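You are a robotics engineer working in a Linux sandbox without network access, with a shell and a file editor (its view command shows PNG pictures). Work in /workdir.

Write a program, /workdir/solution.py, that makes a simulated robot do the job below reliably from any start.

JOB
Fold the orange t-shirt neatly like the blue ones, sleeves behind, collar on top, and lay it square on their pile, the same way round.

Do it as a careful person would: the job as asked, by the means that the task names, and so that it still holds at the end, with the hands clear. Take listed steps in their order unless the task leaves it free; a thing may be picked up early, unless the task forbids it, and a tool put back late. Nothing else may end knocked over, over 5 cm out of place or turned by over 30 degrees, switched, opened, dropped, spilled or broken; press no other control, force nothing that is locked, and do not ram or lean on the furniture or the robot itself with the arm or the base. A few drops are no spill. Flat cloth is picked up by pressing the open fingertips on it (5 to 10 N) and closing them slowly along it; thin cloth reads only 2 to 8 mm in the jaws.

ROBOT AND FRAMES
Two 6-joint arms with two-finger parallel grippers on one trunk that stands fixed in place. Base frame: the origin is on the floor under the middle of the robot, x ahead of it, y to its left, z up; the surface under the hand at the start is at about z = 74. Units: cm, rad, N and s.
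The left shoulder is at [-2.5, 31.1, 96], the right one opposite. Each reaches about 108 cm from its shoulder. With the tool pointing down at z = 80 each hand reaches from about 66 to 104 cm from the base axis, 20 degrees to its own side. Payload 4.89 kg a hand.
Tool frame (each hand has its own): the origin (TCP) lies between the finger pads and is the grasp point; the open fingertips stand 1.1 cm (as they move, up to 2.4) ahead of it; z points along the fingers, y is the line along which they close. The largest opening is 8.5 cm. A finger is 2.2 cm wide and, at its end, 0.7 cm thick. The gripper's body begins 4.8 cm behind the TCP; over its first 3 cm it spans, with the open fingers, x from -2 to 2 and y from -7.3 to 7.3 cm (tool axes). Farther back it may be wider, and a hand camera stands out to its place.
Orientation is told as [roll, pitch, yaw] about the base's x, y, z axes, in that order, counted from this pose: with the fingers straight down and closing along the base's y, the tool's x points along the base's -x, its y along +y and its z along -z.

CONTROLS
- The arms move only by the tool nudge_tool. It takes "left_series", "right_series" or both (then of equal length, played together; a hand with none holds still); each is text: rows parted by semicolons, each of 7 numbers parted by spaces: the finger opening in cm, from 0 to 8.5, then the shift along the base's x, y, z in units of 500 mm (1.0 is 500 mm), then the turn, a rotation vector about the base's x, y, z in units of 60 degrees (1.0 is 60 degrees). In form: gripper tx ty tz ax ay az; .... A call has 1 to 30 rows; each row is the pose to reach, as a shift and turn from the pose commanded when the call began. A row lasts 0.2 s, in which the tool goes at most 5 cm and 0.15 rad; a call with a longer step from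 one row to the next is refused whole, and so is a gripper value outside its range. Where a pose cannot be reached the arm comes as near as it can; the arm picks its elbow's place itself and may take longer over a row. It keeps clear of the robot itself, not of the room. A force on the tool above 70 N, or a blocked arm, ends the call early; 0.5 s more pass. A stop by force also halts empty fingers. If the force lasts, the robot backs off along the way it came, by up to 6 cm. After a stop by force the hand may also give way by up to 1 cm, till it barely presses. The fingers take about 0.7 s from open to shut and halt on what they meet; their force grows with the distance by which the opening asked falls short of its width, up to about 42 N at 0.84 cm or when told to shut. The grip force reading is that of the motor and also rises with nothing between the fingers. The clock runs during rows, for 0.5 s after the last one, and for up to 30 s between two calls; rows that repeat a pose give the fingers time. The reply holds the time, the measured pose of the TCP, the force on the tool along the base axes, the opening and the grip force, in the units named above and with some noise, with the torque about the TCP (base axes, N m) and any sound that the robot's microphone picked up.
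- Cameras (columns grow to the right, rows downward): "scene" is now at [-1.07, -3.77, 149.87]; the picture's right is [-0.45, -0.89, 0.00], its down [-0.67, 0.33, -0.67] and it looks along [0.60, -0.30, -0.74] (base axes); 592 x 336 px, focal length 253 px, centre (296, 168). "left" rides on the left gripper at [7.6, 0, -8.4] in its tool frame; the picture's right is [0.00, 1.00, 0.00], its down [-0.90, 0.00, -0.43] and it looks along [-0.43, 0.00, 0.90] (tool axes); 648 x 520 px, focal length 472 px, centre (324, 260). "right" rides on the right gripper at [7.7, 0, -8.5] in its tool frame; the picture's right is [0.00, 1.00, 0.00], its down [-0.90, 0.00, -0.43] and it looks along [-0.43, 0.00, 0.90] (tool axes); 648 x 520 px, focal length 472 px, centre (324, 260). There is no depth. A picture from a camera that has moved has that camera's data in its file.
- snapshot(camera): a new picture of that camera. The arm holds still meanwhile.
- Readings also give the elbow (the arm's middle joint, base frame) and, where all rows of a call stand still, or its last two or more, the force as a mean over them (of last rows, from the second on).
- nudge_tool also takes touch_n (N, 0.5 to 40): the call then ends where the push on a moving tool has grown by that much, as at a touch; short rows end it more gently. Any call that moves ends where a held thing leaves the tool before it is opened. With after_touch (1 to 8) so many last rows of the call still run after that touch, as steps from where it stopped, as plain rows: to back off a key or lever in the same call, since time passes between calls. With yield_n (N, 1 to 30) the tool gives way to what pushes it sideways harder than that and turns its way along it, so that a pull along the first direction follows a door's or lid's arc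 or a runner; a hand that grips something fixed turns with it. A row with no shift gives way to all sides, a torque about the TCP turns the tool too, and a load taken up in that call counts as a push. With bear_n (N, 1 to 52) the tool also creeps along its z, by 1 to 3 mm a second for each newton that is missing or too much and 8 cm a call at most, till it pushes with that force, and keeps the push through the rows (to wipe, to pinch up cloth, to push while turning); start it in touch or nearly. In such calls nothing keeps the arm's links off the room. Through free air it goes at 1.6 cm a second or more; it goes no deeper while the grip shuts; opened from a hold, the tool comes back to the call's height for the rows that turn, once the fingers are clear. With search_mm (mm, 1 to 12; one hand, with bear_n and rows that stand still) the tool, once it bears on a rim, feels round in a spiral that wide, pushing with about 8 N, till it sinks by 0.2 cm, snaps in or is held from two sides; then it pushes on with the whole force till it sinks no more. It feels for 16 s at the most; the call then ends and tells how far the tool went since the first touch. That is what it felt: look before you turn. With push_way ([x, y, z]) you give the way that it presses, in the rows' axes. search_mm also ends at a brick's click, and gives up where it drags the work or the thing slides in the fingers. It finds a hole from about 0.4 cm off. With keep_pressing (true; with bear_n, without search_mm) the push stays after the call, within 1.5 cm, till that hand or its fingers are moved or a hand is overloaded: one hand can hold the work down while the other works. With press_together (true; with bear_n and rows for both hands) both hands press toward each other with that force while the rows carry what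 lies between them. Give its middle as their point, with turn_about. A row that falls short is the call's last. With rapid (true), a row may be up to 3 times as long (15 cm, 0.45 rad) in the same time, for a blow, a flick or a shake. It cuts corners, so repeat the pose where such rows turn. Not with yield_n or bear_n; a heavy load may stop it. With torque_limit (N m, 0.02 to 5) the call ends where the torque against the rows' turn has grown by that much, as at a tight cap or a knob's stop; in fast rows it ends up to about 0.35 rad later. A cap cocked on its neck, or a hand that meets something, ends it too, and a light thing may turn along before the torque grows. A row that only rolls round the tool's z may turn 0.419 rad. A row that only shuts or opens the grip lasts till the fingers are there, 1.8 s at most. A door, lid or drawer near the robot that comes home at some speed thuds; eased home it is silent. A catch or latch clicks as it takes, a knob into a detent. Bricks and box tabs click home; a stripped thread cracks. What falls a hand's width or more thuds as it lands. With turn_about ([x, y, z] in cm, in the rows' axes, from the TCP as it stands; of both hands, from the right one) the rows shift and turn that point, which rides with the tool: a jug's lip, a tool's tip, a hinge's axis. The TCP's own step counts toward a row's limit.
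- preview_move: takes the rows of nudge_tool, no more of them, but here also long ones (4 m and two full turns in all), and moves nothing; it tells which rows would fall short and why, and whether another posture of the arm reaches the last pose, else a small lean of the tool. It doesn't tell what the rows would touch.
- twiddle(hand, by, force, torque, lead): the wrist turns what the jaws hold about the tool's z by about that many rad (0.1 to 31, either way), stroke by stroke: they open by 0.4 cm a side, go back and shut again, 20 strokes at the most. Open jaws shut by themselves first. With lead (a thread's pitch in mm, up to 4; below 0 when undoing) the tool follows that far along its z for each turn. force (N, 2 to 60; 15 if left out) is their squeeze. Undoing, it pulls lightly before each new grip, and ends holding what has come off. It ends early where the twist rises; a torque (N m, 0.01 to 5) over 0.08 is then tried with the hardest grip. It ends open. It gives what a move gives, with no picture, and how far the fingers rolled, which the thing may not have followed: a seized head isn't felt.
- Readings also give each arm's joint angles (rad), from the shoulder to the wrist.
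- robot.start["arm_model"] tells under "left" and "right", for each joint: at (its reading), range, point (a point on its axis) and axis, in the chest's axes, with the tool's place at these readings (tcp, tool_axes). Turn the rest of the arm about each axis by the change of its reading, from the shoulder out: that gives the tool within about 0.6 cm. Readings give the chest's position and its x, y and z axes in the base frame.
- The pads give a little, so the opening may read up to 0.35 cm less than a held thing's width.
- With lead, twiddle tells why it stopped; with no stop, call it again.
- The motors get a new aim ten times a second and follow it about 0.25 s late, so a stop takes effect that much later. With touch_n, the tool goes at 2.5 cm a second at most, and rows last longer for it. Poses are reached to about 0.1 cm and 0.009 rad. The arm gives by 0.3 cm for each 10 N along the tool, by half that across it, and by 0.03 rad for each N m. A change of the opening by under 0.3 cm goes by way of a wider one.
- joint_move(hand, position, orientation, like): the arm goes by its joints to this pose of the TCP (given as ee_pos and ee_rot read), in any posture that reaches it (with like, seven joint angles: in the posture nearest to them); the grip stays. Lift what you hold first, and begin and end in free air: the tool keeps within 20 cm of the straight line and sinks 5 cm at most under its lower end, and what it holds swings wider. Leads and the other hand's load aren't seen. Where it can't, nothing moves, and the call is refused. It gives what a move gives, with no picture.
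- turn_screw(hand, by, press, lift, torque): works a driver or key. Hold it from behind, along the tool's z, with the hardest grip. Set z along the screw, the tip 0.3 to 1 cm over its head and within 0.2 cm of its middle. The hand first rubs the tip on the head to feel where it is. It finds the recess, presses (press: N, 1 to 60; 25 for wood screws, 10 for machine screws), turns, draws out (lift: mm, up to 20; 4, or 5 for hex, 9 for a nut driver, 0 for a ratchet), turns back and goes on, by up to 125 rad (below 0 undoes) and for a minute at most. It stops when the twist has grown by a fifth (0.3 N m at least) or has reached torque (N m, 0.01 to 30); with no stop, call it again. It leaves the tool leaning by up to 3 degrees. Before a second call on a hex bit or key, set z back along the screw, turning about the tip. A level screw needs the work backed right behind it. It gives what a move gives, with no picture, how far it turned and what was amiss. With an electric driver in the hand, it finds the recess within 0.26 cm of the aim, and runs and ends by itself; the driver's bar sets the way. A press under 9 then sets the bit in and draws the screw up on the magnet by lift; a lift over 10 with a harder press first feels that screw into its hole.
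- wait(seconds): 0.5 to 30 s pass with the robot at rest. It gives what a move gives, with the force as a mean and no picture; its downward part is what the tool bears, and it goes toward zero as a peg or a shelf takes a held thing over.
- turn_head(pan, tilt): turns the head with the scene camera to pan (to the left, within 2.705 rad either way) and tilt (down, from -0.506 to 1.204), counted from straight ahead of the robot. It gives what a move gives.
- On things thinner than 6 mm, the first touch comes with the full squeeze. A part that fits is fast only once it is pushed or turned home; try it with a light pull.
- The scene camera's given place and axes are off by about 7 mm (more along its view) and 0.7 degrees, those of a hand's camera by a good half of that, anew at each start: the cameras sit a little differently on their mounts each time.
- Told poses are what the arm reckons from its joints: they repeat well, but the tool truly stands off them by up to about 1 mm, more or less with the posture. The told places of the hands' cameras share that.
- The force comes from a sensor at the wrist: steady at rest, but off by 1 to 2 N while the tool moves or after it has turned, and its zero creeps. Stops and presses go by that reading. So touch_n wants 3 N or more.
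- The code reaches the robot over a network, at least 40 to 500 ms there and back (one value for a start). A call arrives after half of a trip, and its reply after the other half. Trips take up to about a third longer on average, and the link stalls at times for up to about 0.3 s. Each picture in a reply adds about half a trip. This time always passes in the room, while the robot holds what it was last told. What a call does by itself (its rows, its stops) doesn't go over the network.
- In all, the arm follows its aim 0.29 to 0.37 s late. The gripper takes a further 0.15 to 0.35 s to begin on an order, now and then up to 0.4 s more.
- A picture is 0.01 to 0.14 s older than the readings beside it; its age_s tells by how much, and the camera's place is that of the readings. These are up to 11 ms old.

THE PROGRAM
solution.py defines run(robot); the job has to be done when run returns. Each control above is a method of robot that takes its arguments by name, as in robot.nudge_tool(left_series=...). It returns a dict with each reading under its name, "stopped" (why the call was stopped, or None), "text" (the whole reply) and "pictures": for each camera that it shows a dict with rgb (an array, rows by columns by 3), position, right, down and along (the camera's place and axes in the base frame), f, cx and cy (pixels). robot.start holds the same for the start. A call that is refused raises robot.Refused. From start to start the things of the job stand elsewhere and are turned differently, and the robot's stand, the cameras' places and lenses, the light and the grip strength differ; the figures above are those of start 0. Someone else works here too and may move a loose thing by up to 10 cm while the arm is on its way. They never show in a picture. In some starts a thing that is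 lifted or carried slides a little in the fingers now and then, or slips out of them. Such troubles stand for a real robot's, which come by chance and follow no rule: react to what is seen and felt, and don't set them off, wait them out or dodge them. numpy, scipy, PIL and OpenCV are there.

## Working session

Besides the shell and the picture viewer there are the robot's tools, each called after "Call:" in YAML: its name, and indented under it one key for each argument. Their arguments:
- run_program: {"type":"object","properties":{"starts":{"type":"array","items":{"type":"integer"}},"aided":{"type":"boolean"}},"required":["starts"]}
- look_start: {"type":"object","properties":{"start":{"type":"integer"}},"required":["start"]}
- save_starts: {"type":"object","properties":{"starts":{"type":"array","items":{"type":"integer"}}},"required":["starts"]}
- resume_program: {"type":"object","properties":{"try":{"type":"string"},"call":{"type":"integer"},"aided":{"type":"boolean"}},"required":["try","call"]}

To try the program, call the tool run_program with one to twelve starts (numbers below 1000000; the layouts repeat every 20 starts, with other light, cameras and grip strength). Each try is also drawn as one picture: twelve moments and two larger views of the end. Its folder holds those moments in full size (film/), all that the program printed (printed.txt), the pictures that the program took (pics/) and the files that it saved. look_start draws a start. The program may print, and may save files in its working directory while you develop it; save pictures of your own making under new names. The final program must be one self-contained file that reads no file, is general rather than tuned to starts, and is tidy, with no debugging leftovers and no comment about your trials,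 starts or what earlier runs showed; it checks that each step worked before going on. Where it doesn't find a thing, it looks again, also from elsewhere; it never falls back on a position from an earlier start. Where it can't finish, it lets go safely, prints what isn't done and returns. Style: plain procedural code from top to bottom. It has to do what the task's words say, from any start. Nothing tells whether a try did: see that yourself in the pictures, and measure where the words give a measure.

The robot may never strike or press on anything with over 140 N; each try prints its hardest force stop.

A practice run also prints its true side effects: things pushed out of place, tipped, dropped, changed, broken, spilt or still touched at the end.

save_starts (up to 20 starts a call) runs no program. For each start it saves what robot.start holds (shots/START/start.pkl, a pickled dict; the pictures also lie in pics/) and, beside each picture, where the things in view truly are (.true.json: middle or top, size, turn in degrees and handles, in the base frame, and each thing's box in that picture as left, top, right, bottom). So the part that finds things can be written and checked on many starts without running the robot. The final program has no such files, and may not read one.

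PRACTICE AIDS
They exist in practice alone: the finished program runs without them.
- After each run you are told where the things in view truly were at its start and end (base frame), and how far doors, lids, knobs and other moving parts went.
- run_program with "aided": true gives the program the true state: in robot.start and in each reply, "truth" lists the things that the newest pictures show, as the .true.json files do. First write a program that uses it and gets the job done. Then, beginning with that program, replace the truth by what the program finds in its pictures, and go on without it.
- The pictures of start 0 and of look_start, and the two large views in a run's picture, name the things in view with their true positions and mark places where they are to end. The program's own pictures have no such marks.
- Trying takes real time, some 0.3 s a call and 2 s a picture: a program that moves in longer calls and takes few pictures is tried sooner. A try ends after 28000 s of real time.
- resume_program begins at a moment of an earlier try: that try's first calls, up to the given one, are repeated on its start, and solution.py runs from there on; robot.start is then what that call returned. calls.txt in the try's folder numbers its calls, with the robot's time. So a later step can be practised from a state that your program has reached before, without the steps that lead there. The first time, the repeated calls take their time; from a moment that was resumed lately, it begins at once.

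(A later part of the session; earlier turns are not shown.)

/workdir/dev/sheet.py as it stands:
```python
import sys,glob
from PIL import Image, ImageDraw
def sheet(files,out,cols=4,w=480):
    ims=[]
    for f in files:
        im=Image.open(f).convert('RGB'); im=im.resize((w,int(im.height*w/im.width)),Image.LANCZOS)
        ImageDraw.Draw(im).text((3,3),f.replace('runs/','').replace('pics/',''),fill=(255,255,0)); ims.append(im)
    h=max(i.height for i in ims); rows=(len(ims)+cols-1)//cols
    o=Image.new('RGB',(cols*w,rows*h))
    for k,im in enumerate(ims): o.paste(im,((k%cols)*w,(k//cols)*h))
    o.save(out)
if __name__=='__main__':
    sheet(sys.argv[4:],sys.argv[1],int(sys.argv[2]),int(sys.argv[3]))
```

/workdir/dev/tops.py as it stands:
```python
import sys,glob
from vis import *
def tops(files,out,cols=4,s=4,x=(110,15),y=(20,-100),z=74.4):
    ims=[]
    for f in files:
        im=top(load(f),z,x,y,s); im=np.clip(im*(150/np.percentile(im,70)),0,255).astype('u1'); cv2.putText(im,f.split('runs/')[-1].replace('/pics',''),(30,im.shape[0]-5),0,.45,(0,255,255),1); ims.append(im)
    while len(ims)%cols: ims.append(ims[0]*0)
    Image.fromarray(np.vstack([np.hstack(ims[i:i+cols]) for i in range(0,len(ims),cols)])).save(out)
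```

Call:
run_program:
  starts: [0,1,2,3,4,5,6,7,9,12,16,19]
  aided: true

```text
start 0: the program ran to its end; ended at 171 s after 55 calls; force stops 0; side effects: none; picture: runs/009_start0/film.png
truly, at the start (base frame, cm): orange t-shirt middle [54.3, -30.1, 78.4], its own corners (two of the hem, then the upper outer ends) [[44.9, -29.7, 74.4], [55.6, -28.4, 74.2], [44.6, -41.8, 75.2], [48.3, -23.3, 74.1]], the middle of its top edge [64.9, -34.8, 74.4], 12% lying open; green rag middle [67.7, 2.6, 76.1], its own corners [[68.2, 8.7, 74.2], [59.5, 5.1, 74.2], [75.1, 4.7, 76.4], [77.9, 3.9, 74.1]], 24% lying open
truly, at the end (base frame, cm): orange t-shirt middle [53.0, -85.3, 78.1], its own corners (two of the hem, then the upper outer ends) [[71.2, -64.8, 75.1], [51.1, -92.7, 78.0], [47.1, -100.3, 79.2], [52.9, -81.9, 79.3]], the middle of its top edge [65.1, -86.6, 79.0], 35% lying open; rusty roadside barrier middle [65.5, 31.3, 75.2], turned -86.0 degrees; folded blue t-shirt middle [52.5, -89.9, 76.9], turned -80.0 degrees

start 1: the program ran to its end; ended at 153 s after 55 calls; force stops 0; side effects: none; picture: runs/009_start1/film.png
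truly, at the start (base frame, cm): orange t-shirt middle [49.5, -25.3, 78.4], its own corners (two of the hem, then the upper outer ends) [[40.5, -22.5, 74.4], [51.2, -23.9, 74.2], [37.2, -34.1, 75.2], [45.4, -17.1, 74.1]], the middle of its top edge [58.5, -32.5, 74.4], 12% lying open; folded blue t-shirt middle [51.0, -82.7, 76.9], turned -86.0 degrees; green rag middle [67.7, 7.6, 76.1], its own corners [[68.1, 13.7, 74.2], [59.5, 10.1, 74.2], [75.1, 9.7, 76.4], [77.9, 8.9, 74.1]], 24% lying open; folded blue t-shirt middle [52.6, -81.7, 74.9], turned -88.0 degrees
truly, at the end (base frame, cm): orange t-shirt middle [51.7, -80.9, 78.4], its own corners (two of the hem, then the upper outer ends) [[66.3, -60.9, 74.8], [68.8, -96.1, 75.3], [46.9, -90.4, 78.9], [50.5, -68.9, 78.7]], the middle of its top edge [69.9, -82.0, 77.7], 38% lying open; folded blue t-shirt middle [51.0, -82.7, 76.9], turned -86.0 degrees; rusty roadside barrier middle [65.5, 36.3, 75.2], turned -86.0 degrees

start 2: the program crashed; ended at 62 s after 19 calls; force stops 0; side effects: none; picture: runs/009_start2/film.png
truly, at the start (base frame, cm): orange t-shirt middle [59.8, -34.8, 78.4], its own corners (two of the hem, then the upper outer ends) [[50.4, -35.8, 74.5], [60.9, -32.8, 74.2], [52.0, -47.8, 75.2], [52.8, -28.9, 74.1]], the middle of its top edge [71.0, -37.8, 74.4], 12% lying open; folded blue t-shirt middle [58.1, -85.6, 76.9], turned -94.0 degrees; folded blue t-shirt middle [59.8, -85.8, 74.9], turned -96.0 degrees; green rag middle [72.7, 2.6, 76.1], its own corners [[73.2, 8.6, 74.2], [64.5, 5.1, 74.2], [80.2, 4.7, 76.4], [82.9, 3.8, 74.1]], 24% lying open
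truly, at the end (base frame, cm): orange t-shirt middle [82.1, -30.7, 75.3], its own corners (two of the hem, then the upper outer ends) [[87.3, -13.9, 79.0], [68.5, -22.5, 74.7], [70.8, -61.9, 74.8], [67.7, -5.3, 74.1]], the middle of its top edge [65.8, -41.3, 74.2], 42% lying open; green rag middle [72.8, 2.5, 76.1], its own corners [[73.2, 8.7, 74.2], [64.4, 5.1, 74.2], [81.2, 4.2, 76.5], [82.9, 3.9, 74.1]], 24% lying open
Traceback (most recent call last):
  File "solution.py", line 453, in run
    lift_by_shoulders(collar, {"left": -B, "right": 20}, bite)
    ~~~~~~~~~~~~~~~~~^^^^^^^^^^^^^^^^^^^^^^^^^^^^^^^^^^^^^^^^^
  File "solution.py", line 431, in lift_by_shoulders
    pinch({hand: (shirt_point(collar, shoulder_edge(b) - bite, b), collar[1] + 180, -60) for hand, b in spots.items()}, opening=bite + 1)
    ~~~~~^^^^^^^^^^^^^^^^^^^^^^^^^^^^^^^^^^^^^^^^^^^^^^^^^^^^^^^^^^^^^^^^^^^^^^^^^^^^^^^^^^^^^^^^^^^^^^^^^^^^^^^^^^^^^^^^^^^^^^^^^^^^^^^^
  File "solution.py", line 174, in pinch
    travel(ways)
    ~~~~~~^^^^^^
  File "solution.py", line 160, in travel
    raise Trouble(f"the {hand} hand fell short")
<run_path>.Trouble: the left hand fell short

start 3: the program crashed; ended at 20 s after 7 calls; force stops 0; side effects: none; picture: runs/009_start3/film.png
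truly, at the start (base frame, cm): orange t-shirt middle [52.2, -22.6, 78.4], its own corners (two of the hem, then the upper outer ends) [[42.8, -21.7, 74.4], [53.6, -20.9, 74.2], [42.0, -33.8, 75.2], [46.5, -15.5, 74.1]], the middle of its top edge [62.5, -27.8, 74.4], 12% lying open; green rag middle [62.7, 7.6, 76.1], its own corners [[63.1, 13.7, 74.2], [54.5, 10.1, 74.2], [70.1, 9.7, 76.4], [72.9, 8.9, 74.1]], 24% lying open; folded blue t-shirt middle [48.7, -83.6, 76.9], turned -93.0 degrees; folded blue t-shirt middle [50.4, -83.7, 74.9], turned -96.0 degrees
truly, at the end (base frame, cm): orange t-shirt middle [43.4, -3.3, 76.9], its own corners (two of the hem, then the upper outer ends) [[42.2, 0.2, 74.1], [50.8, -9.3, 74.9], [25.1, -0.6, 64.6], [54.0, -12.7, 74.1]], the middle of its top edge [38.5, -4.2, 75.6], 17% lying open; rusty roadside barrier middle [60.5, 36.3, 75.2], turned -86.0 degrees; green rag middle [62.7, 7.6, 76.1], its own corners [[63.1, 13.7, 74.2], [54.5, 10.1, 74.2], [70.1, 9.7, 76.4], [72.9, 8.9, 74.1]], 24% lying open
Traceback (most recent call last):
  File "solution.py", line 444, in run
    open_out(room, heap)
    ~~~~~~~~^^^^^^^^^^^^
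  File "solution.py", line 389, in open_out
    travel({"right": [pose("right", (50, -30), 40, 30, least=30), pose("right", (x, left - 4), 80.5, 30, least=55),
    ~~~~~~^^^^^^^^^^^^^^^^^^^^^^^^^^^^^^^^^^^^^^^^^^^^^^^^^^^^^^^^^^^^^^^^^^^^^^^^^^^^^^^^^^^^^^^^^^^^^^^^^^^^^^^^^
  File "solution.py", line 157, in travel
    play({hand: poses[1:] + poses[-1:] * rest for hand, poses in rows.items()}, **options)
    ~~~~^^^^^^^^^^^^^^^^^^^^^^^^^^^^^^^^^^^^^^^^^^^^^^^^^^^^^^^^^^^^^^^^^^^^^^^^^^^^^^^^^^
  File "solution.py", line 139, in play
    raise Trouble(stopped)
<run_path>.Trouble: stopped in row 21 (right hand): the held thing left the tool; the commanded pose is now the measured one

start 4: the program ran to its end; ended at 126 s after 47 calls; force stops 0; side effects: none; picture: runs/009_start4/film.png
truly, at the start (base frame, cm): orange t-shirt middle [47.0, -30.1, 78.4], its own corners (two of the hem, then the upper outer ends) [[37.7, -31.8, 74.4], [47.9, -28.1, 74.2], [40.1, -43.7, 75.2], [39.6, -24.8, 74.1]], the middle of its top edge [58.3, -32.3, 74.4], 12% lying open; green rag middle [57.7, 7.6, 76.1], its own corners [[58.1, 13.7, 74.2], [49.5, 10.1, 74.2], [65.1, 9.7, 76.4], [67.9, 8.9, 74.1]], 24% lying open
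truly, at the end (base frame, cm): orange t-shirt middle [54.0, -16.3, 75.5], its own corners (two of the hem, then the upper outer ends) [[71.0, -3.9, 75.0], [65.3, -34.1, 74.2], [47.1, -39.6, 74.1], [47.8, 3.0, 74.1]], the middle of its top edge [68.3, -17.2, 75.4], 35% lying open; rusty roadside barrier middle [55.5, 36.3, 75.2], turned -86.0 degrees; green rag middle [57.7, 7.6, 76.1], its own corners [[58.2, 13.7, 74.2], [49.4, 10.2, 74.2], [66.0, 9.2, 76.5], [67.9, 8.9, 74.1]], 23% lying open

start 5: the program ran to its end; ended at 153 s after 55 calls; force stops 0; side effects: none; picture: runs/009_start5/film.png
truly, at the start (base frame, cm): orange t-shirt middle [54.7, -27.7, 78.4], its own corners (two of the hem, then the upper outer ends) [[45.3, -27.3, 74.4], [56.0, -26.0, 74.2], [45.0, -39.4, 75.2], [48.7, -20.9, 74.1]], the middle of its top edge [65.3, -32.4, 74.4], 12% lying open; folded blue t-shirt middle [53.6, -69.4, 76.9], turned -100.0 degrees; folded blue t-shirt middle [55.1, -69.2, 74.9], turned -102.0 degrees; green rag middle [67.7, 12.6, 76.1], its own corners [[68.1, 18.7, 74.2], [59.5, 15.1, 74.2], [75.1, 14.7, 76.4], [77.9, 13.9, 74.1]], 24% lying open
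truly, at the end (base frame, cm): orange t-shirt middle [50.8, -61.5, 78.3], its own corners (two of the hem, then the upper outer ends) [[64.0, -47.0, 75.6], [56.9, -67.4, 78.1], [46.5, -76.4, 79.7], [54.8, -52.9, 75.2]], the middle of its top edge [64.7, -64.5, 78.1], 30% lying open; folded blue t-shirt middle [53.6, -69.4, 76.9], turned -100.0 degrees; green rag middle [67.7, 12.6, 76.1], its own corners [[68.1, 18.7, 74.2], [59.5, 15.1, 74.2], [76.0, 14.3, 76.4], [77.9, 13.9, 74.1]], 24% lying open

start 6: the program crashed; ended at 18 s after 7 calls; force stops 0; side effects: none; picture: runs/009_start6/film.png
truly, at the start (base frame, cm): orange t-shirt middle [57.8, -27.4, 78.4], its own corners (two of the hem, then the upper outer ends) [[48.5, -25.7, 74.4], [59.3, -25.8, 74.2], [46.6, -37.7, 75.2], [52.8, -19.8, 74.1]], the middle of its top edge [67.6, -33.4, 74.4], 12% lying open; green rag middle [72.7, 7.6, 76.1], its own corners [[73.1, 13.7, 74.2], [64.5, 10.1, 74.2], [80.1, 9.7, 76.4], [82.9, 8.9, 74.1]], 24% lying open
truly, at the end (base frame, cm): orange t-shirt middle [52.9, -18.1, 77.5], its own corners (two of the hem, then the upper outer ends) [[48.0, -25.3, 74.2], [59.9, -21.9, 77.1], [40.3, -11.0, 74.1], [53.3, -19.3, 74.1]], the middle of its top edge [50.5, -26.4, 80.0], 15% lying open
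Traceback (most recent call last):
  File "solution.py", line 444, in run
    open_out(room, heap)
    ~~~~~~~~^^^^^^^^^^^^
  File "solution.py", line 389, in open_out
    travel({"right": [pose("right", (50, -30), 40, 30, least=30), pose("right", (x, left - 4), 80.5, 30, least=55),
    ~~~~~~^^^^^^^^^^^^^^^^^^^^^^^^^^^^^^^^^^^^^^^^^^^^^^^^^^^^^^^^^^^^^^^^^^^^^^^^^^^^^^^^^^^^^^^^^^^^^^^^^^^^^^^^^
  File "solution.py", line 157, in travel
    play({hand: poses[1:] + poses[-1:] * rest for hand, poses in rows.items()}, **options)
    ~~~~^^^^^^^^^^^^^^^^^^^^^^^^^^^^^^^^^^^^^^^^^^^^^^^^^^^^^^^^^^^^^^^^^^^^^^^^^^^^^^^^^^
  File "solution.py", line 139, in play
    raise Trouble(stopped)
<run_path>.Trouble: stopped in row 16 (right hand): the held thing left the tool; the commanded pose is now the measured one

start 7: the program crashed; ended at 37 s after 13 calls; force stops 0; side effects: work tee is still touched; picture: runs/009_start7/film.png
truly, at the start (base frame, cm): orange t-shirt middle [60.4, -31.0, 78.4], its own corners (two of the hem, then the upper outer ends) [[51.1, -32.7, 74.4], [61.2, -29.0, 74.2], [53.6, -44.6, 75.2], [53.0, -25.7, 74.1]], the middle of its top edge [71.7, -33.2, 74.4], 12% lying open; folded blue t-shirt middle [52.7, -82.2, 76.9], turned -99.0 degrees; folded blue t-shirt middle [54.3, -82.1, 74.9], turned -102.0 degrees; green rag middle [67.7, 7.6, 76.1], its own corners [[68.1, 13.7, 74.2], [59.5, 10.1, 74.2], [75.1, 9.7, 76.4], [77.9, 8.9, 74.1]], 24% lying open
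truly, at the end (base frame, cm): orange t-shirt middle [36.0, -1.2, 86.3], its own corners (two of the hem, then the upper outer ends) [[32.9, 16.7, 122.6], [36.6, 21.2, 83.8], [29.5, -33.5, 74.7], [37.7, 10.3, 74.1]], the middle of its top edge [34.3, -16.2, 74.2], 16% lying open
Traceback (most recent call last):
  File "solution.py", line 444, in run
    open_out(room, heap)
    ~~~~~~~~^^^^^^^^^^^^
  File "solution.py", line 400, in open_out
    span = stretch() - 1.5; log('diagonal', span)
           ~~~~~~~^^
  File "solution.py", line 194, in stretch
    check_hold(*HANDS)
    ~~~~~~~~~~^^^^^^^^
  File "solution.py", line 187, in check_hold
    raise Trouble(f"the {hand} hand holds no cloth")
<run_path>.Trouble: the right hand holds no cloth

start 9: the program ran to its end; ended at 160 s after 55 calls; force stops 0; side effects: none; picture: runs/009_start9/film.png
truly, at the start (base frame, cm): orange t-shirt middle [56.2, -40.0, 78.4], its own corners (two of the hem, then the upper outer ends) [[47.0, -38.2, 74.4], [57.8, -38.4, 74.2], [45.0, -50.2, 75.2], [51.3, -32.3, 74.1]], the middle of its top edge [66.0, -46.1, 74.4], 12% lying open; green rag middle [67.7, -7.4, 76.1], its own corners [[68.2, -1.3, 74.2], [59.5, -4.9, 74.2], [75.2, -5.3, 76.4], [77.9, -6.1, 74.1]], 24% lying open
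truly, at the end (base frame, cm): orange t-shirt middle [53.2, -94.5, 78.4], its own corners (two of the hem, then the upper outer ends) [[67.0, -78.7, 74.2], [68.9, -108.3, 78.4], [42.9, -112.1, 77.3], [56.8, -81.2, 75.8]], the middle of its top edge [70.1, -97.5, 78.3], 35% lying open; rusty roadside barrier middle [65.5, 21.3, 75.2], turned -86.0 degrees; folded blue t-shirt middle [53.6, -100.2, 76.9], turned -105.0 degrees

start 12: the program ran to its end; ended at 128 s after 47 calls; force stops 0; side effects: none; picture: runs/009_start12/film.png
truly, at the start (base frame, cm): orange t-shirt middle [55.7, -36.8, 78.4], its own corners (two of the hem, then the upper outer ends) [[46.3, -35.6, 74.4], [57.1, -35.2, 74.2], [45.1, -47.7, 75.2], [50.3, -29.5, 74.1]], the middle of its top edge [65.8, -42.3, 74.4], 12% lying open; green rag middle [67.7, 2.6, 76.1], its own corners [[68.2, 8.7, 74.2], [59.5, 5.1, 74.2], [75.1, 4.7, 76.4], [77.9, 3.9, 74.1]], 24% lying open
truly, at the end (base frame, cm): orange t-shirt middle [56.9, -73.2, 77.2], its own corners (two of the hem, then the upper outer ends) [[84.6, -51.0, 74.3], [56.6, -66.8, 75.6], [35.2, -93.3, 77.2], [72.0, -56.3, 76.2]], the middle of its top edge [61.0, -91.8, 78.6], 37% lying open; rusty roadside barrier middle [65.5, 31.3, 75.2], turned -86.0 degrees; folded blue t-shirt middle [53.3, -89.6, 76.9], turned -86.0 degrees

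start 16: the program crashed; ended at 88 s after 30 calls; force stops 0; side effects: none; picture: runs/009_start16/film.png
truly, at the start (base frame, cm): orange t-shirt middle [47.7, -31.2, 78.4], its own corners (two of the hem, then the upper outer ends) [[38.2, -31.6, 74.4], [48.8, -29.3, 74.2], [39.1, -43.7, 75.2], [41.1, -24.9, 74.1]], the middle of its top edge [58.6, -34.9, 74.4], 12% lying open; green rag middle [62.7, 7.6, 76.1], its own corners [[63.1, 13.7, 74.2], [54.5, 10.1, 74.2], [70.1, 9.7, 76.4], [72.9, 8.9, 74.1]], 24% lying open; folded blue t-shirt middle [46.3, -84.4, 76.9], turned -96.0 degrees; folded blue t-shirt middle [47.9, -84.7, 74.9], turned -99.0 degrees
truly, at the end (base frame, cm): orange t-shirt middle [55.6, -31.0, 74.8], its own corners (two of the hem, then the upper outer ends) [[76.0, -6.8, 75.3], [68.8, -45.4, 74.2], [55.9, -57.4, 74.1], [53.3, -5.5, 74.7]], the middle of its top edge [62.3, -33.9, 76.5], 51% lying open; green rag middle [62.7, 7.6, 76.1], its own corners [[63.1, 13.7, 74.2], [54.5, 10.1, 74.2], [70.1, 9.7, 76.4], [72.9, 8.9, 74.1]], 24% lying open
Traceback (most recent call last):
  File "solution.py", line 517, in run
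    pinch({"left": (shirt_point(collar, top, B), collar[1] + 180, -90), "right": (shirt_point(collar, fold + bite, B), collar[1], -90)}, opening=bite + 2); log('side pinch', fold)
    ~~~~~^^^^^^^^^^^^^^^^^^^^^^^^^^^^^^^^^^^^^^^^^^^^^^^^^^^^^^^^^^^^^^^^^^^^^^^^^^^^^^^^^^^^^^^^^^^^^^^^^^^^^^^^^^^^^^^^^^^^^^^^^^^^^^^^^^^^^^^^^^^^^^^^^
  File "solution.py", line 174, in pinch
    travel(ways)
    ~~~~~~^^^^^^
  File "solution.py", line 160, in travel
    raise Trouble(f"the {hand} hand fell short")
<run_path>.Trouble: the left hand fell short

start 19: the program ran to its end; ended at 164 s after 55 calls; force stops 0; side effects: none; picture: runs/009_start19/film.png
truly, at the start (base frame, cm): orange t-shirt middle [60.7, -33.5, 78.4], its own corners (two of the hem, then the upper outer ends) [[51.4, -31.8, 74.4], [62.3, -31.9, 74.2], [49.6, -43.8, 75.2], [55.7, -25.9, 74.1]], the middle of its top edge [70.6, -39.5, 74.4], 12% lying open; green rag middle [77.7, 2.6, 76.1], its own corners [[78.2, 8.7, 74.2], [69.5, 5.1, 74.2], [85.1, 4.7, 76.4], [87.9, 3.9, 74.1]], 24% lying open
truly, at the end (base frame, cm): orange t-shirt middle [63.2, -78.5, 77.9], its own corners (two of the hem, then the upper outer ends) [[81.8, -65.8, 75.6], [82.5, -90.6, 74.2], [54.9, -87.9, 78.5], [58.6, -54.0, 74.1]], the middle of its top edge [77.7, -81.9, 78.5], 38% lying open; folded blue t-shirt middle [63.2, -80.5, 76.9], turned -85.0 degrees
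```

```bash
cd /workdir/dev; cat ../runs/009_start1/log.txt | cut -c1-220; python -c "
from tops import *
fs=[]
for s in (0,1,9):
    fs+=sorted(glob.glob('../runs/009_start%d/pics/*right.png'%s))[3:8]
tops(fs,'../pics/a.png',5,3.2,(105,20),(15,-110))
"
```

```text
1 J1 3 -30 1 3
[    9   5.9] survey         L [40.0, 24.0, 106.0] 8.51 [0.7, 1.4, 0.2] R [49.0, -81.4, 118.2] 8.51 [-0.2, -0.1, 1.3] 31.8 2.0
[  104  12.7] pinch 1        L [40.0, 24.0, 106.0] 8.51 [1.1, 1.1, 0.8] R [39.5, -31.9, 74.4] 0.73 [1.7, -1.5, 7.6]
[  361  21.7] trail          L [48.8, 1.1, 104.1] 8.51 [1.7, 1.6, 0.6] R [53.7, -52.9, 121.7] 0.63 [-0.4, -1.4, -2.1]
[  478  28.4] pinch 2        L [58.8, -24.0, 74.2] 0.59 [0.6, 1.6, 9.1] R [53.6, -52.8, 121.7] 0.63 [-0.3, -1.0, -1.4] [55.6, -20.9] -78.5
[  600  35.8] diagonal       L [36.7, 10.5, 121.6] 0.59 [0.3, -3.8, -1.2] R [36.9, -64.6, 122.0] 0.63 [-1.2, 3.5, -0.2] 73.6
[  710  43.7] laid           L [83.9, -9.6, 90.9] 3.99 [-0.3, 0.1, 0.8] R [86.8, -66.9, 87.9] 3.99 [-0.3, -0.1, 0.4]
[  716  48.8] collar         L [40.0, 24.0, 106.1] 8.51 [-1.1, -1.4, -0.7] R [38.0, -36.0, 144.6] 8.51 [-1.3, -1.0, -0.1] [61.8, -50.5] -140.2 0.3 1922.6 False
[  776  57.3] shoulders      L [58.6, -37.3, 74.3] 0.69 [-1.9, -2.1, 8.6] R [82.3, -59.4, 74.4] 0.59 [-3.0, -4.1, 6.2]
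[  878  62.7] hanging        L [37.0, -11.5, 136.5] 0.43 [1.3, 0.6, 0.5] R [37.0, -43.4, 132.6] 0.36 [-2.0, -3.7, 0.1]
[  953  67.9] semi           L [83.0, -11.6, 98.0] 0.43 [1.0, 1.5, 1.3] R [83.0, -43.5, 94.1] 0.36 [-2.5, -3.5, -0.2]
[ 1010  72.7] hem            L [83.0, -11.6, 98.0] 0.43 [0.8, 1.1, 1.2] R [40.0, -29.0, 116.0] 8.51 [-1.4, -1.0, 0.0] [40.3, -0.3] [43.8, -43.8]
[ 1097  79.3] hem pinch      L [83.0, -11.6, 98.0] 0.43 [0.5, 1.3, 1.0] R [40.8, -11.6, 74.4] 0.59 [-4.2, -4.2, 7.5] [37.8, -11.6]
hem -59.3 -59.3 -68.0
[ 1171  85.0] hang           L [33.8, -1.9, 127.4] 0.40 [-1.8, -2.8, -2.0] R [33.7, -54.9, 127.1] 0.23 [-0.5, -0.9, -0.9]
[ 1198  87.4] span           L [33.7, 2.1, 127.5] 0.40 [-0.2, -1.4, -0.4] R [33.7, -58.8, 127.1] 0.23 [-0.1, 1.3, -0.1] 59.9
[ 1245  91.7] reverse        L [63.9, 1.6, 100.3] 0.40 [-0.2, -1.0, -0.5] R [63.8, -58.3, 100.4] 0.23 [0.2, 0.9, -0.9]
[ 1298  95.4] z laid         L [36.4, 1.7, 76.6] 0.40 [0.0, -0.6, 0.5] R [36.3, -58.3, 76.6] 0.23 [-0.5, 0.8, 0.1]
[ 1332 101.0] strip          L [40.0, 24.0, 106.0] 8.51 [0.8, 0.6, 0.4] R [38.1, -36.0, 144.6] 8.51 [-0.7, -0.1, 0.5] [32.4, -7.8] -176.1 0.6 [48.7, -26.7] 88.9 66.1 28.4
[ 1374 108.5] strip pinch    L [36.4, -1.5, 74.3] 0.49 [-4.2, -2.1, 4.3] R [59.3, -1.9, 74.4] 0.36 [1.9, 2.3, 6.7]
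[ 1449 114.2] hang           L [72.2, -0.3, 134.8] 0.43 [-0.7, -1.1, -0.3] R [86.9, -17.8, 134.7] 0.36 [-0.7, 0.1, -2.1]
[ 1531 119.9] reverse        L [46.5, -21.7, 102.0] 0.43 [-1.6, -1.5, -0.8] R [61.1, -39.5, 102.1] 0.36 [-0.6, 1.6, -0.7]
[ 1586 124.9] z laid         L [68.6, -3.2, 76.5] 0.43 [-1.9, -2.0, -0.3] R [83.4, -20.8, 76.5] 0.36 [0.0, 0.6, 0.5]
[ 1610 132.0] package        L [40.0, 24.1, 106.0] 8.51 [0.9, 1.0, 0.2] R [38.0, -36.0, 144.6] 8.51 [-1.4, 0.5, 0.1] [66.8, -18.5] 44.3 33.6 39.3
goal [51.2, -82.7] 3.7 35.6 27.5
[ 1643 139.3] corner         L [40.0, 24.1, 106.0] 8.51 [1.1, 0.9, 0.1] R [69.1, -38.5, 74.5] 0.49 [-0.4, -2.2, 5.3]
[ 1745 147.8] on pile        L [40.0, 24.1, 106.0] 8.51 [0.4, 1.3, 0.7] R [39.7, -99.4, 79.3] 0.49 [0.3, -0.1, 0.6]
[ 1768 152.9] end            L [40.0, 24.1, 106.0] 8.51 [0.8, 1.2, 0.6] R [48.1, -82.8, 118.0] 8.48 [0.1, 0.6, 0.7] [53.5, -80.7] 5.5 34.8 37.0
```

View /workdir/pics/a.png

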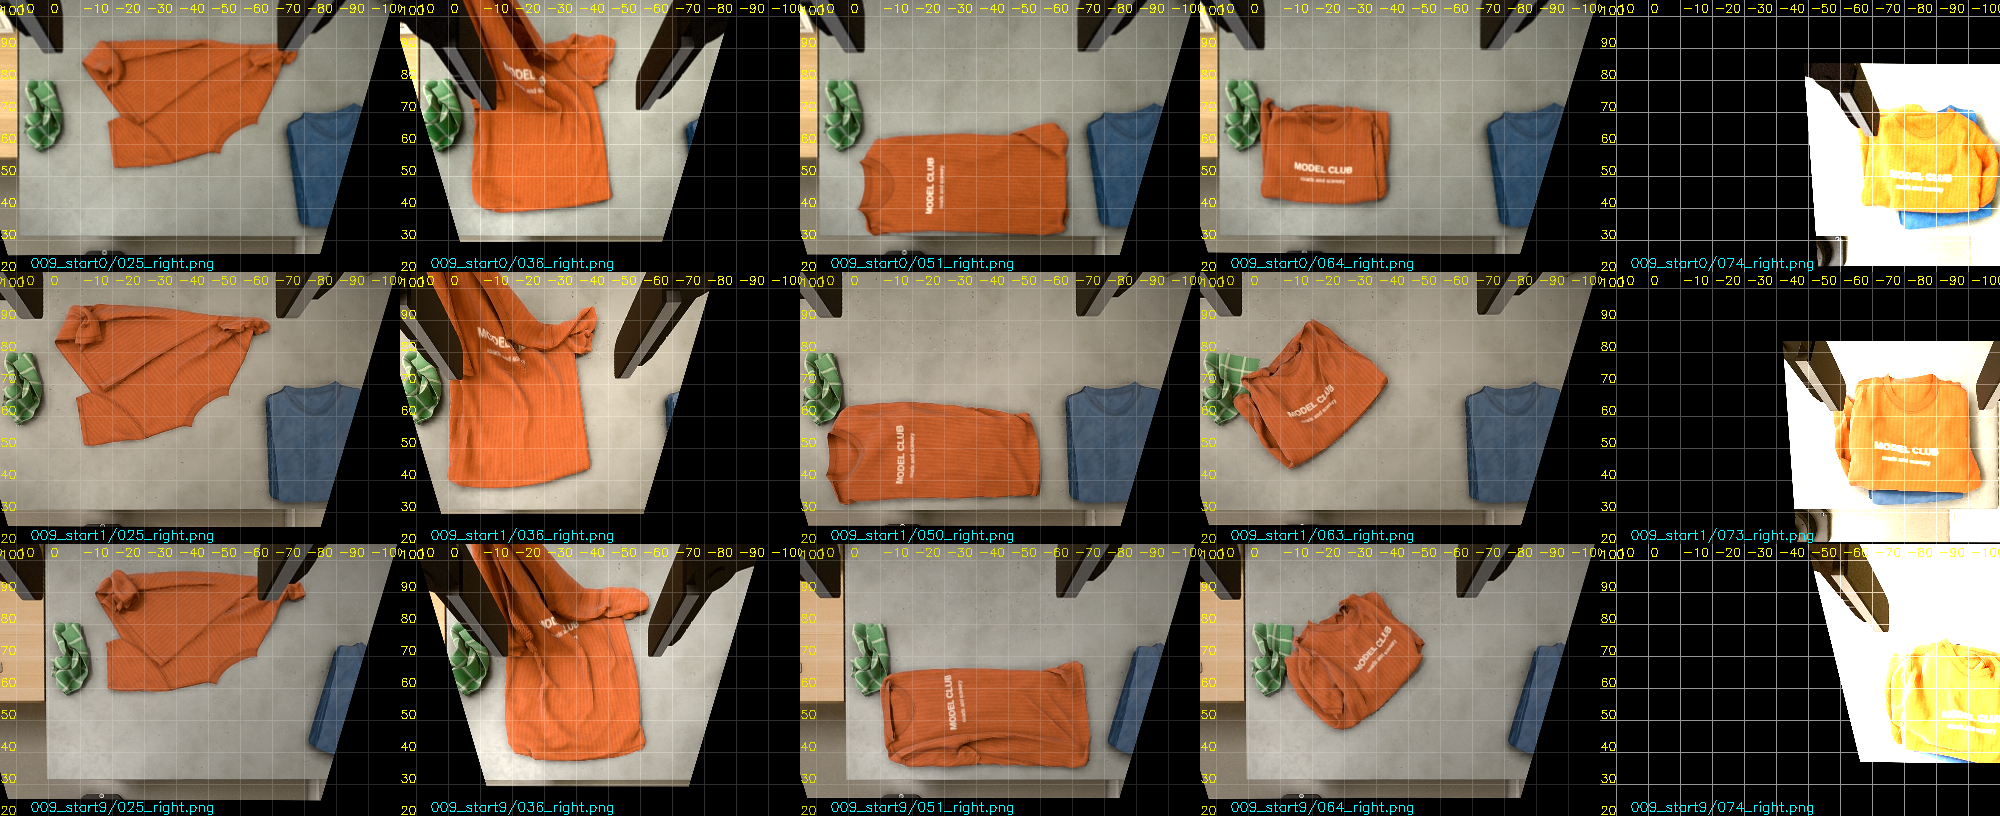

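```bash
cd /workdir/dev; sed -i 's/np.percentile(im,70)/np.percentile(im[im.max(2)>45],75)/' tops.py; python -c "
from tops import *
fs=[]
for s,n in ((5,5),(19,5),(12,4),(4,4),(16,2)):
    fs+=sorted(glob.glob('../runs/009_start%d/pics/*right.png'%s))[3:3+n]
tops(fs,'../pics/a.png',5,3.0,(105,20),(15,-110))
"; python sheet.py ../pics/b.png 4 480 $(ls ../runs/009_start1/pics/*scene.png | tail -6) $(ls ../runs/009_start1/pics/*right.png | tail -1)  $(ls ../runs/009_start0/pics/*right.png | tail -1); for s in 0 4 5 9 19 12 16; do grep -E "span|strip  |package|end|half|hem  " ../runs/009_start$s/log.txt | sed -E 's/L \[.*\] [0-9.]+ \[[^]]*\] R \[[^]]*\] [0-9.]+ \[[^]]*\]//' | cut -c14- | tr '\n' ';' ; echo; done
```

```text
 hem             [41.6, -9.3] [43.3, -50.3]; span            57.3; strip           [47.2, -3.7] 87.3 0.4 [47.7, -35.9] 90.7 64.8 30.2; package         [57.5, -24.0] -0.3 32.1 38.5; end             [54.8, -87.4] 5.5 31.7 36.4;
 hem             [44.0, -4.4] [43.6, -45.0]; span            56.0; strip           [42.1, -66.7] -94.5 0.6 [44.8, -34.4] 89.9 65.2 30.1; package         [55.5, -17.8] -1.4 30.8 40.5;
 hem             [40.5, 1.7] [39.4, -37.6]; span            58.0; strip           [32.8, -5.3] -168.7 0.6 [49.2, -23.3] 88.8 66.8 28.3; package         [56.5, -12.1] 7.0 36.0 34.1; end             [53.4, -61.7] 28.7 30.4 35.9;
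 hem             [40.3, -20.7] [41.1, -60.3]; span            59.9; strip           [67.4, -61.3] 6.3 0.6 [50.8, -42.7] 90.2 64.6 29.5; package         [68.9, -32.0] 43.3 34.3 37.4; end             [55.5, -94.8] -1.0 34.6 35.3;
 hem             [43.8, -7.9] [46.2, -48.0]; span            57.9; strip           [55.9, 0.5] 89.2 0.3 [55.7, -32.6] 90.6 66.1 28.6; package         [77.1, -21.8] 42.6 32.6 38.9; end             [63.6, -78.0] 12.5 38.8 34.7;
 span            41.2; half            [64.4, -11.2] 71.9 0.8; package         [63.2, -29.4] 59.7 44.9 29.9; end             [55.3, -77.9] -5.1 31.5 33.7;
 span            41.3; half            [68.2, -54.5] -44.7 0.6;
```

View /workdir/pics/a.png

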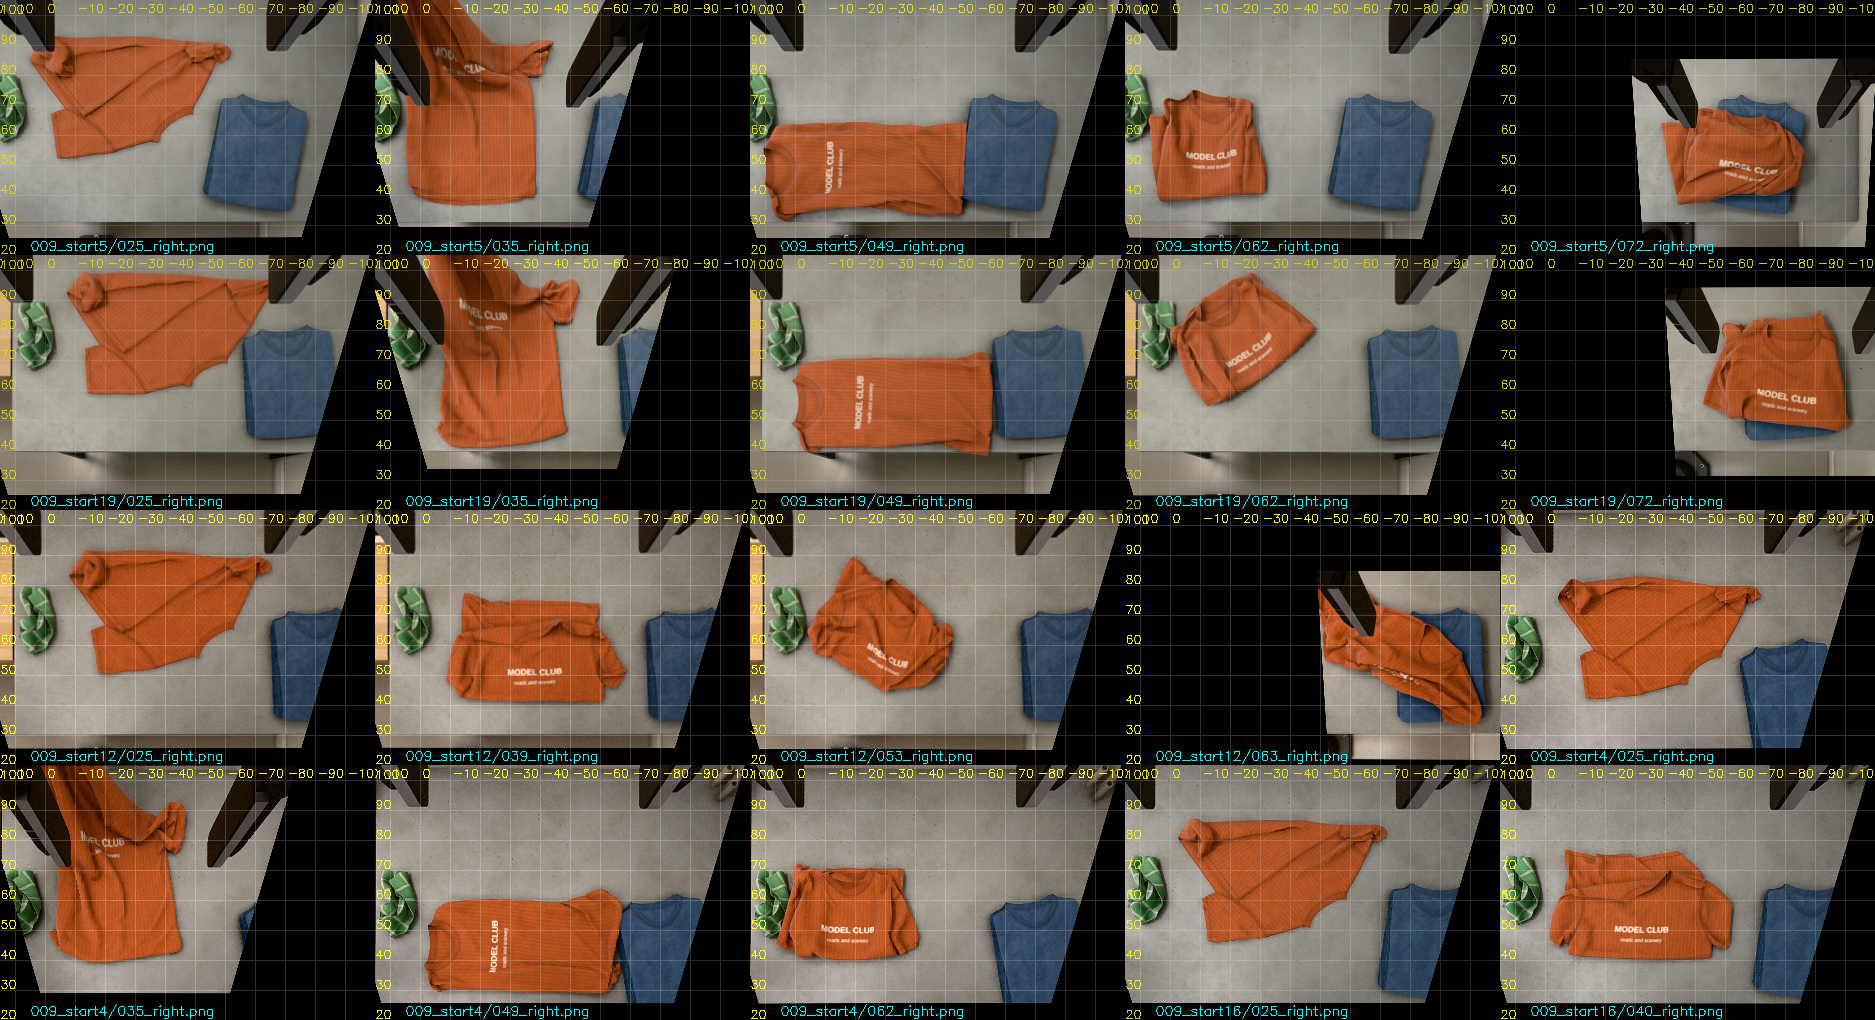

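View /workdir/pics/b.png

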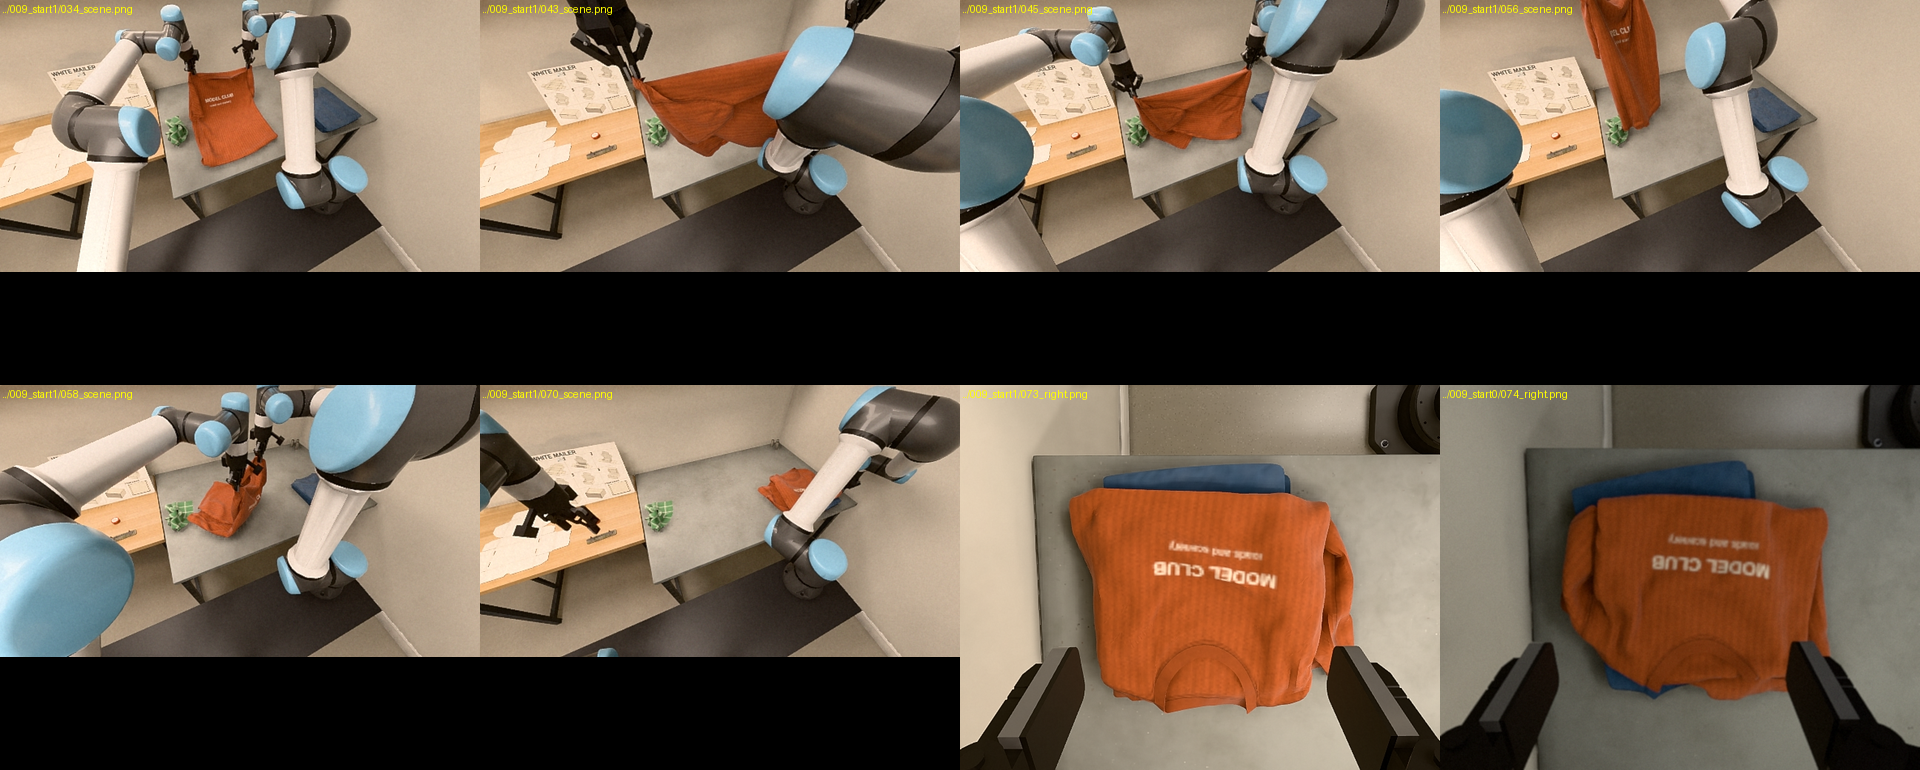

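```bash
cd /workdir/dev; for s in 0 1 2 3 4 5 6 7 9 12 16 19; do echo -n "$s: "; grep -E "pinch 1|trail|pinch 2|diagonal|shoulders|hanging|hem pinch|span" ../runs/009_start$s/log.txt | sed -E 's/^\[[^]]*\] ([a-z 0-9]+[a-z0-9]) +L \[[^]]*\] ([0-9.]+) \[[^]]*\] R \[[^,]*,[^,]*, ([^]]*)\] ([0-9.]+).*/\1 \2 \4/' | tr '\n' ';'; echo; done; for s in 3 6 7; do grep -E "pinched|trail|stretched" ../runs/005_start$s/printed.txt | head -4| cut -c1-170; done; python sheet.py ../pics/b.png 4 480 $(ls ../runs/009_start2/pics/*right.png | tail -1) $(ls ../runs/009_start2/pics/*left.png | tail -1) $(ls ../runs/009_start7/pics/*left.png | tail -1) $(ls ../runs/009_start3/pics/*right.png | sed -n 2p); cut -c1-200 ../runs/009_start2/log.txt
```

```text
0: pinch 1 8.51 0.61;trail 8.51 0.51;pinch 2 0.45 0.51;diagonal 0.45 0.51;shoulders 0.32 0.48;hanging 0.32 0.48;hem pinch 0.32 0.72;span 0.32 0.45;
1: pinch 1 8.51 0.73;trail 8.51 0.63;pinch 2 0.59 0.63;diagonal 0.59 0.63;shoulders 0.69 0.59;hanging 0.43 0.36;hem pinch 0.43 0.59;span 0.40 0.23;
2: pinch 1 8.53 0.71;trail 8.53 0.59;pinch 2 0.59 0.59;diagonal 0.56 0.25;
3: pinch 1 8.53 0.84;
4: pinch 1 8.53 0.68;trail 8.53 0.68;pinch 2 0.44 0.68;diagonal 0.44 0.68;shoulders 0.52 0.32;hanging 0.24 0.32;hem pinch 0.24 0.72;span 0.28 0.40;
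5: pinch 1 8.53 0.65;trail 8.53 0.59;pinch 2 0.53 0.59;diagonal 0.37 0.59;shoulders 0.40 0.43;hanging 0.37 0.43;hem pinch 0.37 0.31;span 0.37 0.31;
6: pinch 1 8.53 0.72;
7: pinch 1 8.52 0.77;trail 8.52 0.60;pinch 2 0.65 0.60;
9: pinch 1 8.51 0.81;trail 8.51 0.48;pinch 2 1.29 0.48;diagonal 0.53 0.48;shoulders 0.20 0.67;hanging 0.20 0.39;hem pinch 0.20 0.36;span 0.20 0.31;
12: pinch 1 8.52 0.60;trail 8.52 0.56;pinch 2 0.44 0.56;diagonal 0.44 0.56;shoulders 0.44 0.44;span 0.40 0.40;
16: pinch 1 8.53 0.65;trail 8.53 0.60;pinch 2 0.47 0.60;diagonal 0.40 0.60;shoulders 0.40 0.35;span 0.35 0.35;
19: pinch 1 8.51 0.67;trail 8.51 0.32;pinch 2 0.45 0.32;diagonal 0.45 0.32;shoulders 0.61 0.51;hanging 0.32 0.24;hem pinch 0.32 0.45;span 0.32 0.40;
[   222s real,  13.7 sim] pinched  L [44.94, 14.97, 114.98] 8.53 [1.0, -1.3, 0.8]  R [42.68, -33.06, 76.77] 0.41 [0.0, -1.2, 9.3] []
[   430s real,  22.0 sim] trail  L [43.08, 0.03, 112.03] 8.53 [1.1, -1.1, 0.7]  R [46.92, -53.03, 121.79] 0.35 [0.3, 0.8, -0.5] []
[   584s real,  31.0 sim] pinched  L [39.02, -17.5, 76.97] 0.35 [2.6, -2.3, 6.1]  R [46.91, -53.01, 121.75] 0.35 [0.5, 0.5, -0.5] []
[   798s real,  38.4 sim] stretched 71.5  L [30.94, 6.21, 123.78] 0.35 [0.7, -3.6, -0.7]  R [31.06, -65.26, 123.94] 0.41 [-0.4, 3.9, 0.0] []
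[   250s real,  13.1 sim] pinched  L [44.99, 14.98, 114.95] 8.53 [-2.2, -0.1, -1.5]  R [47.31, -37.04, 76.77] 0.35 [3.1, 2.8, 6.6] []
[   462s real,  21.1 sim] trail  L [52.97, 0.02, 112.06] 8.53 [-2.9, 0.2, -2.0]  R [56.96, -53.02, 121.76] 0.35 [0.2, 0.4, -0.8] []
[   617s real,  28.2 sim] pinched  L [56.69, -12.45, 76.96] 0.85 [-4.7, 0.3, 7.5]  R [56.94, -53.01, 121.75] 0.35 [1.0, 0.1, -0.8] []
[   757s real,  34.5 sim] stretched 72.0  L [40.9, 6.53, 123.47] 0.8 [-0.2, -3.1, -0.6]  R [41.02, -65.46, 124.09] 0.4 [-0.2, 3.3, -0.8] []
[   125s real,   9.5 sim] pinched  L [44.93, 14.97, 115.03] 8.52 [0.9, -0.2, 0.2]  R [54.11, -43.69, 76.78] 0.31 [0.2, -2.1, 6.7] []
[   352s real,  17.8 sim] trail  L [48.07, 0.02, 111.99] 8.52 [0.7, -0.5, 0.2]  R [51.88, -53.01, 121.75] 0.31 [0.7, -0.1, -0.8] []
[   521s real,  26.2 sim] pinched  L [45.51, -9.06, 76.84] 0.43 [3.1, -0.6, 7.4]  R [51.86, -53.01, 121.79] 0.31 [0.9, 0.3, -0.9] []
[   684s real,  33.7 sim] stretched 79.0  L [35.81, 10.05, 123.66] 0.43 [-0.4, -3.9, -0.9]  R [36.06, -68.95, 124.07] 0.31 [-0.1, 4.2, -0.5] []
2 J1 4 -30 0 3
[   11   7.8] survey         L [40.0, 24.0, 106.0] 8.53 [-0.6, 1.0, -2.5] R [55.3, -82.5, 118.0] 8.53 [1.3, 0.6, -0.9] 35.2 -2.6
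[  145  16.4] pinch 1        L [39.9, 24.0, 106.0] 8.53 [-0.6, 0.7, -2.0] R [52.7, -44.0, 74.5] 0.71 [7.2, -4.0, 8.3]
[  416  26.5] trail          L [52.3, -3.5, 104.1] 8.53 [-1.6, 1.7, -3.8] R [57.0, -57.5, 121.6] 0.59 [-2.0, -0.1, 0.0]
[  544  34.8] pinch 2        L [58.3, -32.3, 74.4] 0.59 [-5.3, 3.0, 8.8] R [57.0, -57.5, 121.6] 0.59 [-2.4, -0.4, 0.4] [56.1, -28.4] -93.7
[  681  42.2] diagonal       L [40.1, 5.8, 121.2] 0.56 [-0.5, -4.4, -0.7] R [40.2, -68.8, 122.0] 0.25 [0.0, 4.1, -0.4] 73.1
[  824  50.9] laid           L [87.3, -14.2, 90.9] 4.03 [0.1, 0.8, 0.1] R [90.2, -71.1, 88.0] 4.03 [0.2, 0.3, -0.3]
[  882  56.8] collar         L [40.0, 24.0, 106.1] 8.53 [0.6, -0.8, 1.9] R [38.1, -36.0, 144.6] 8.53 [-3.9, 1.6, 0.4] [88.6, -51.7] -36.0 0.6 1427.5 False
```

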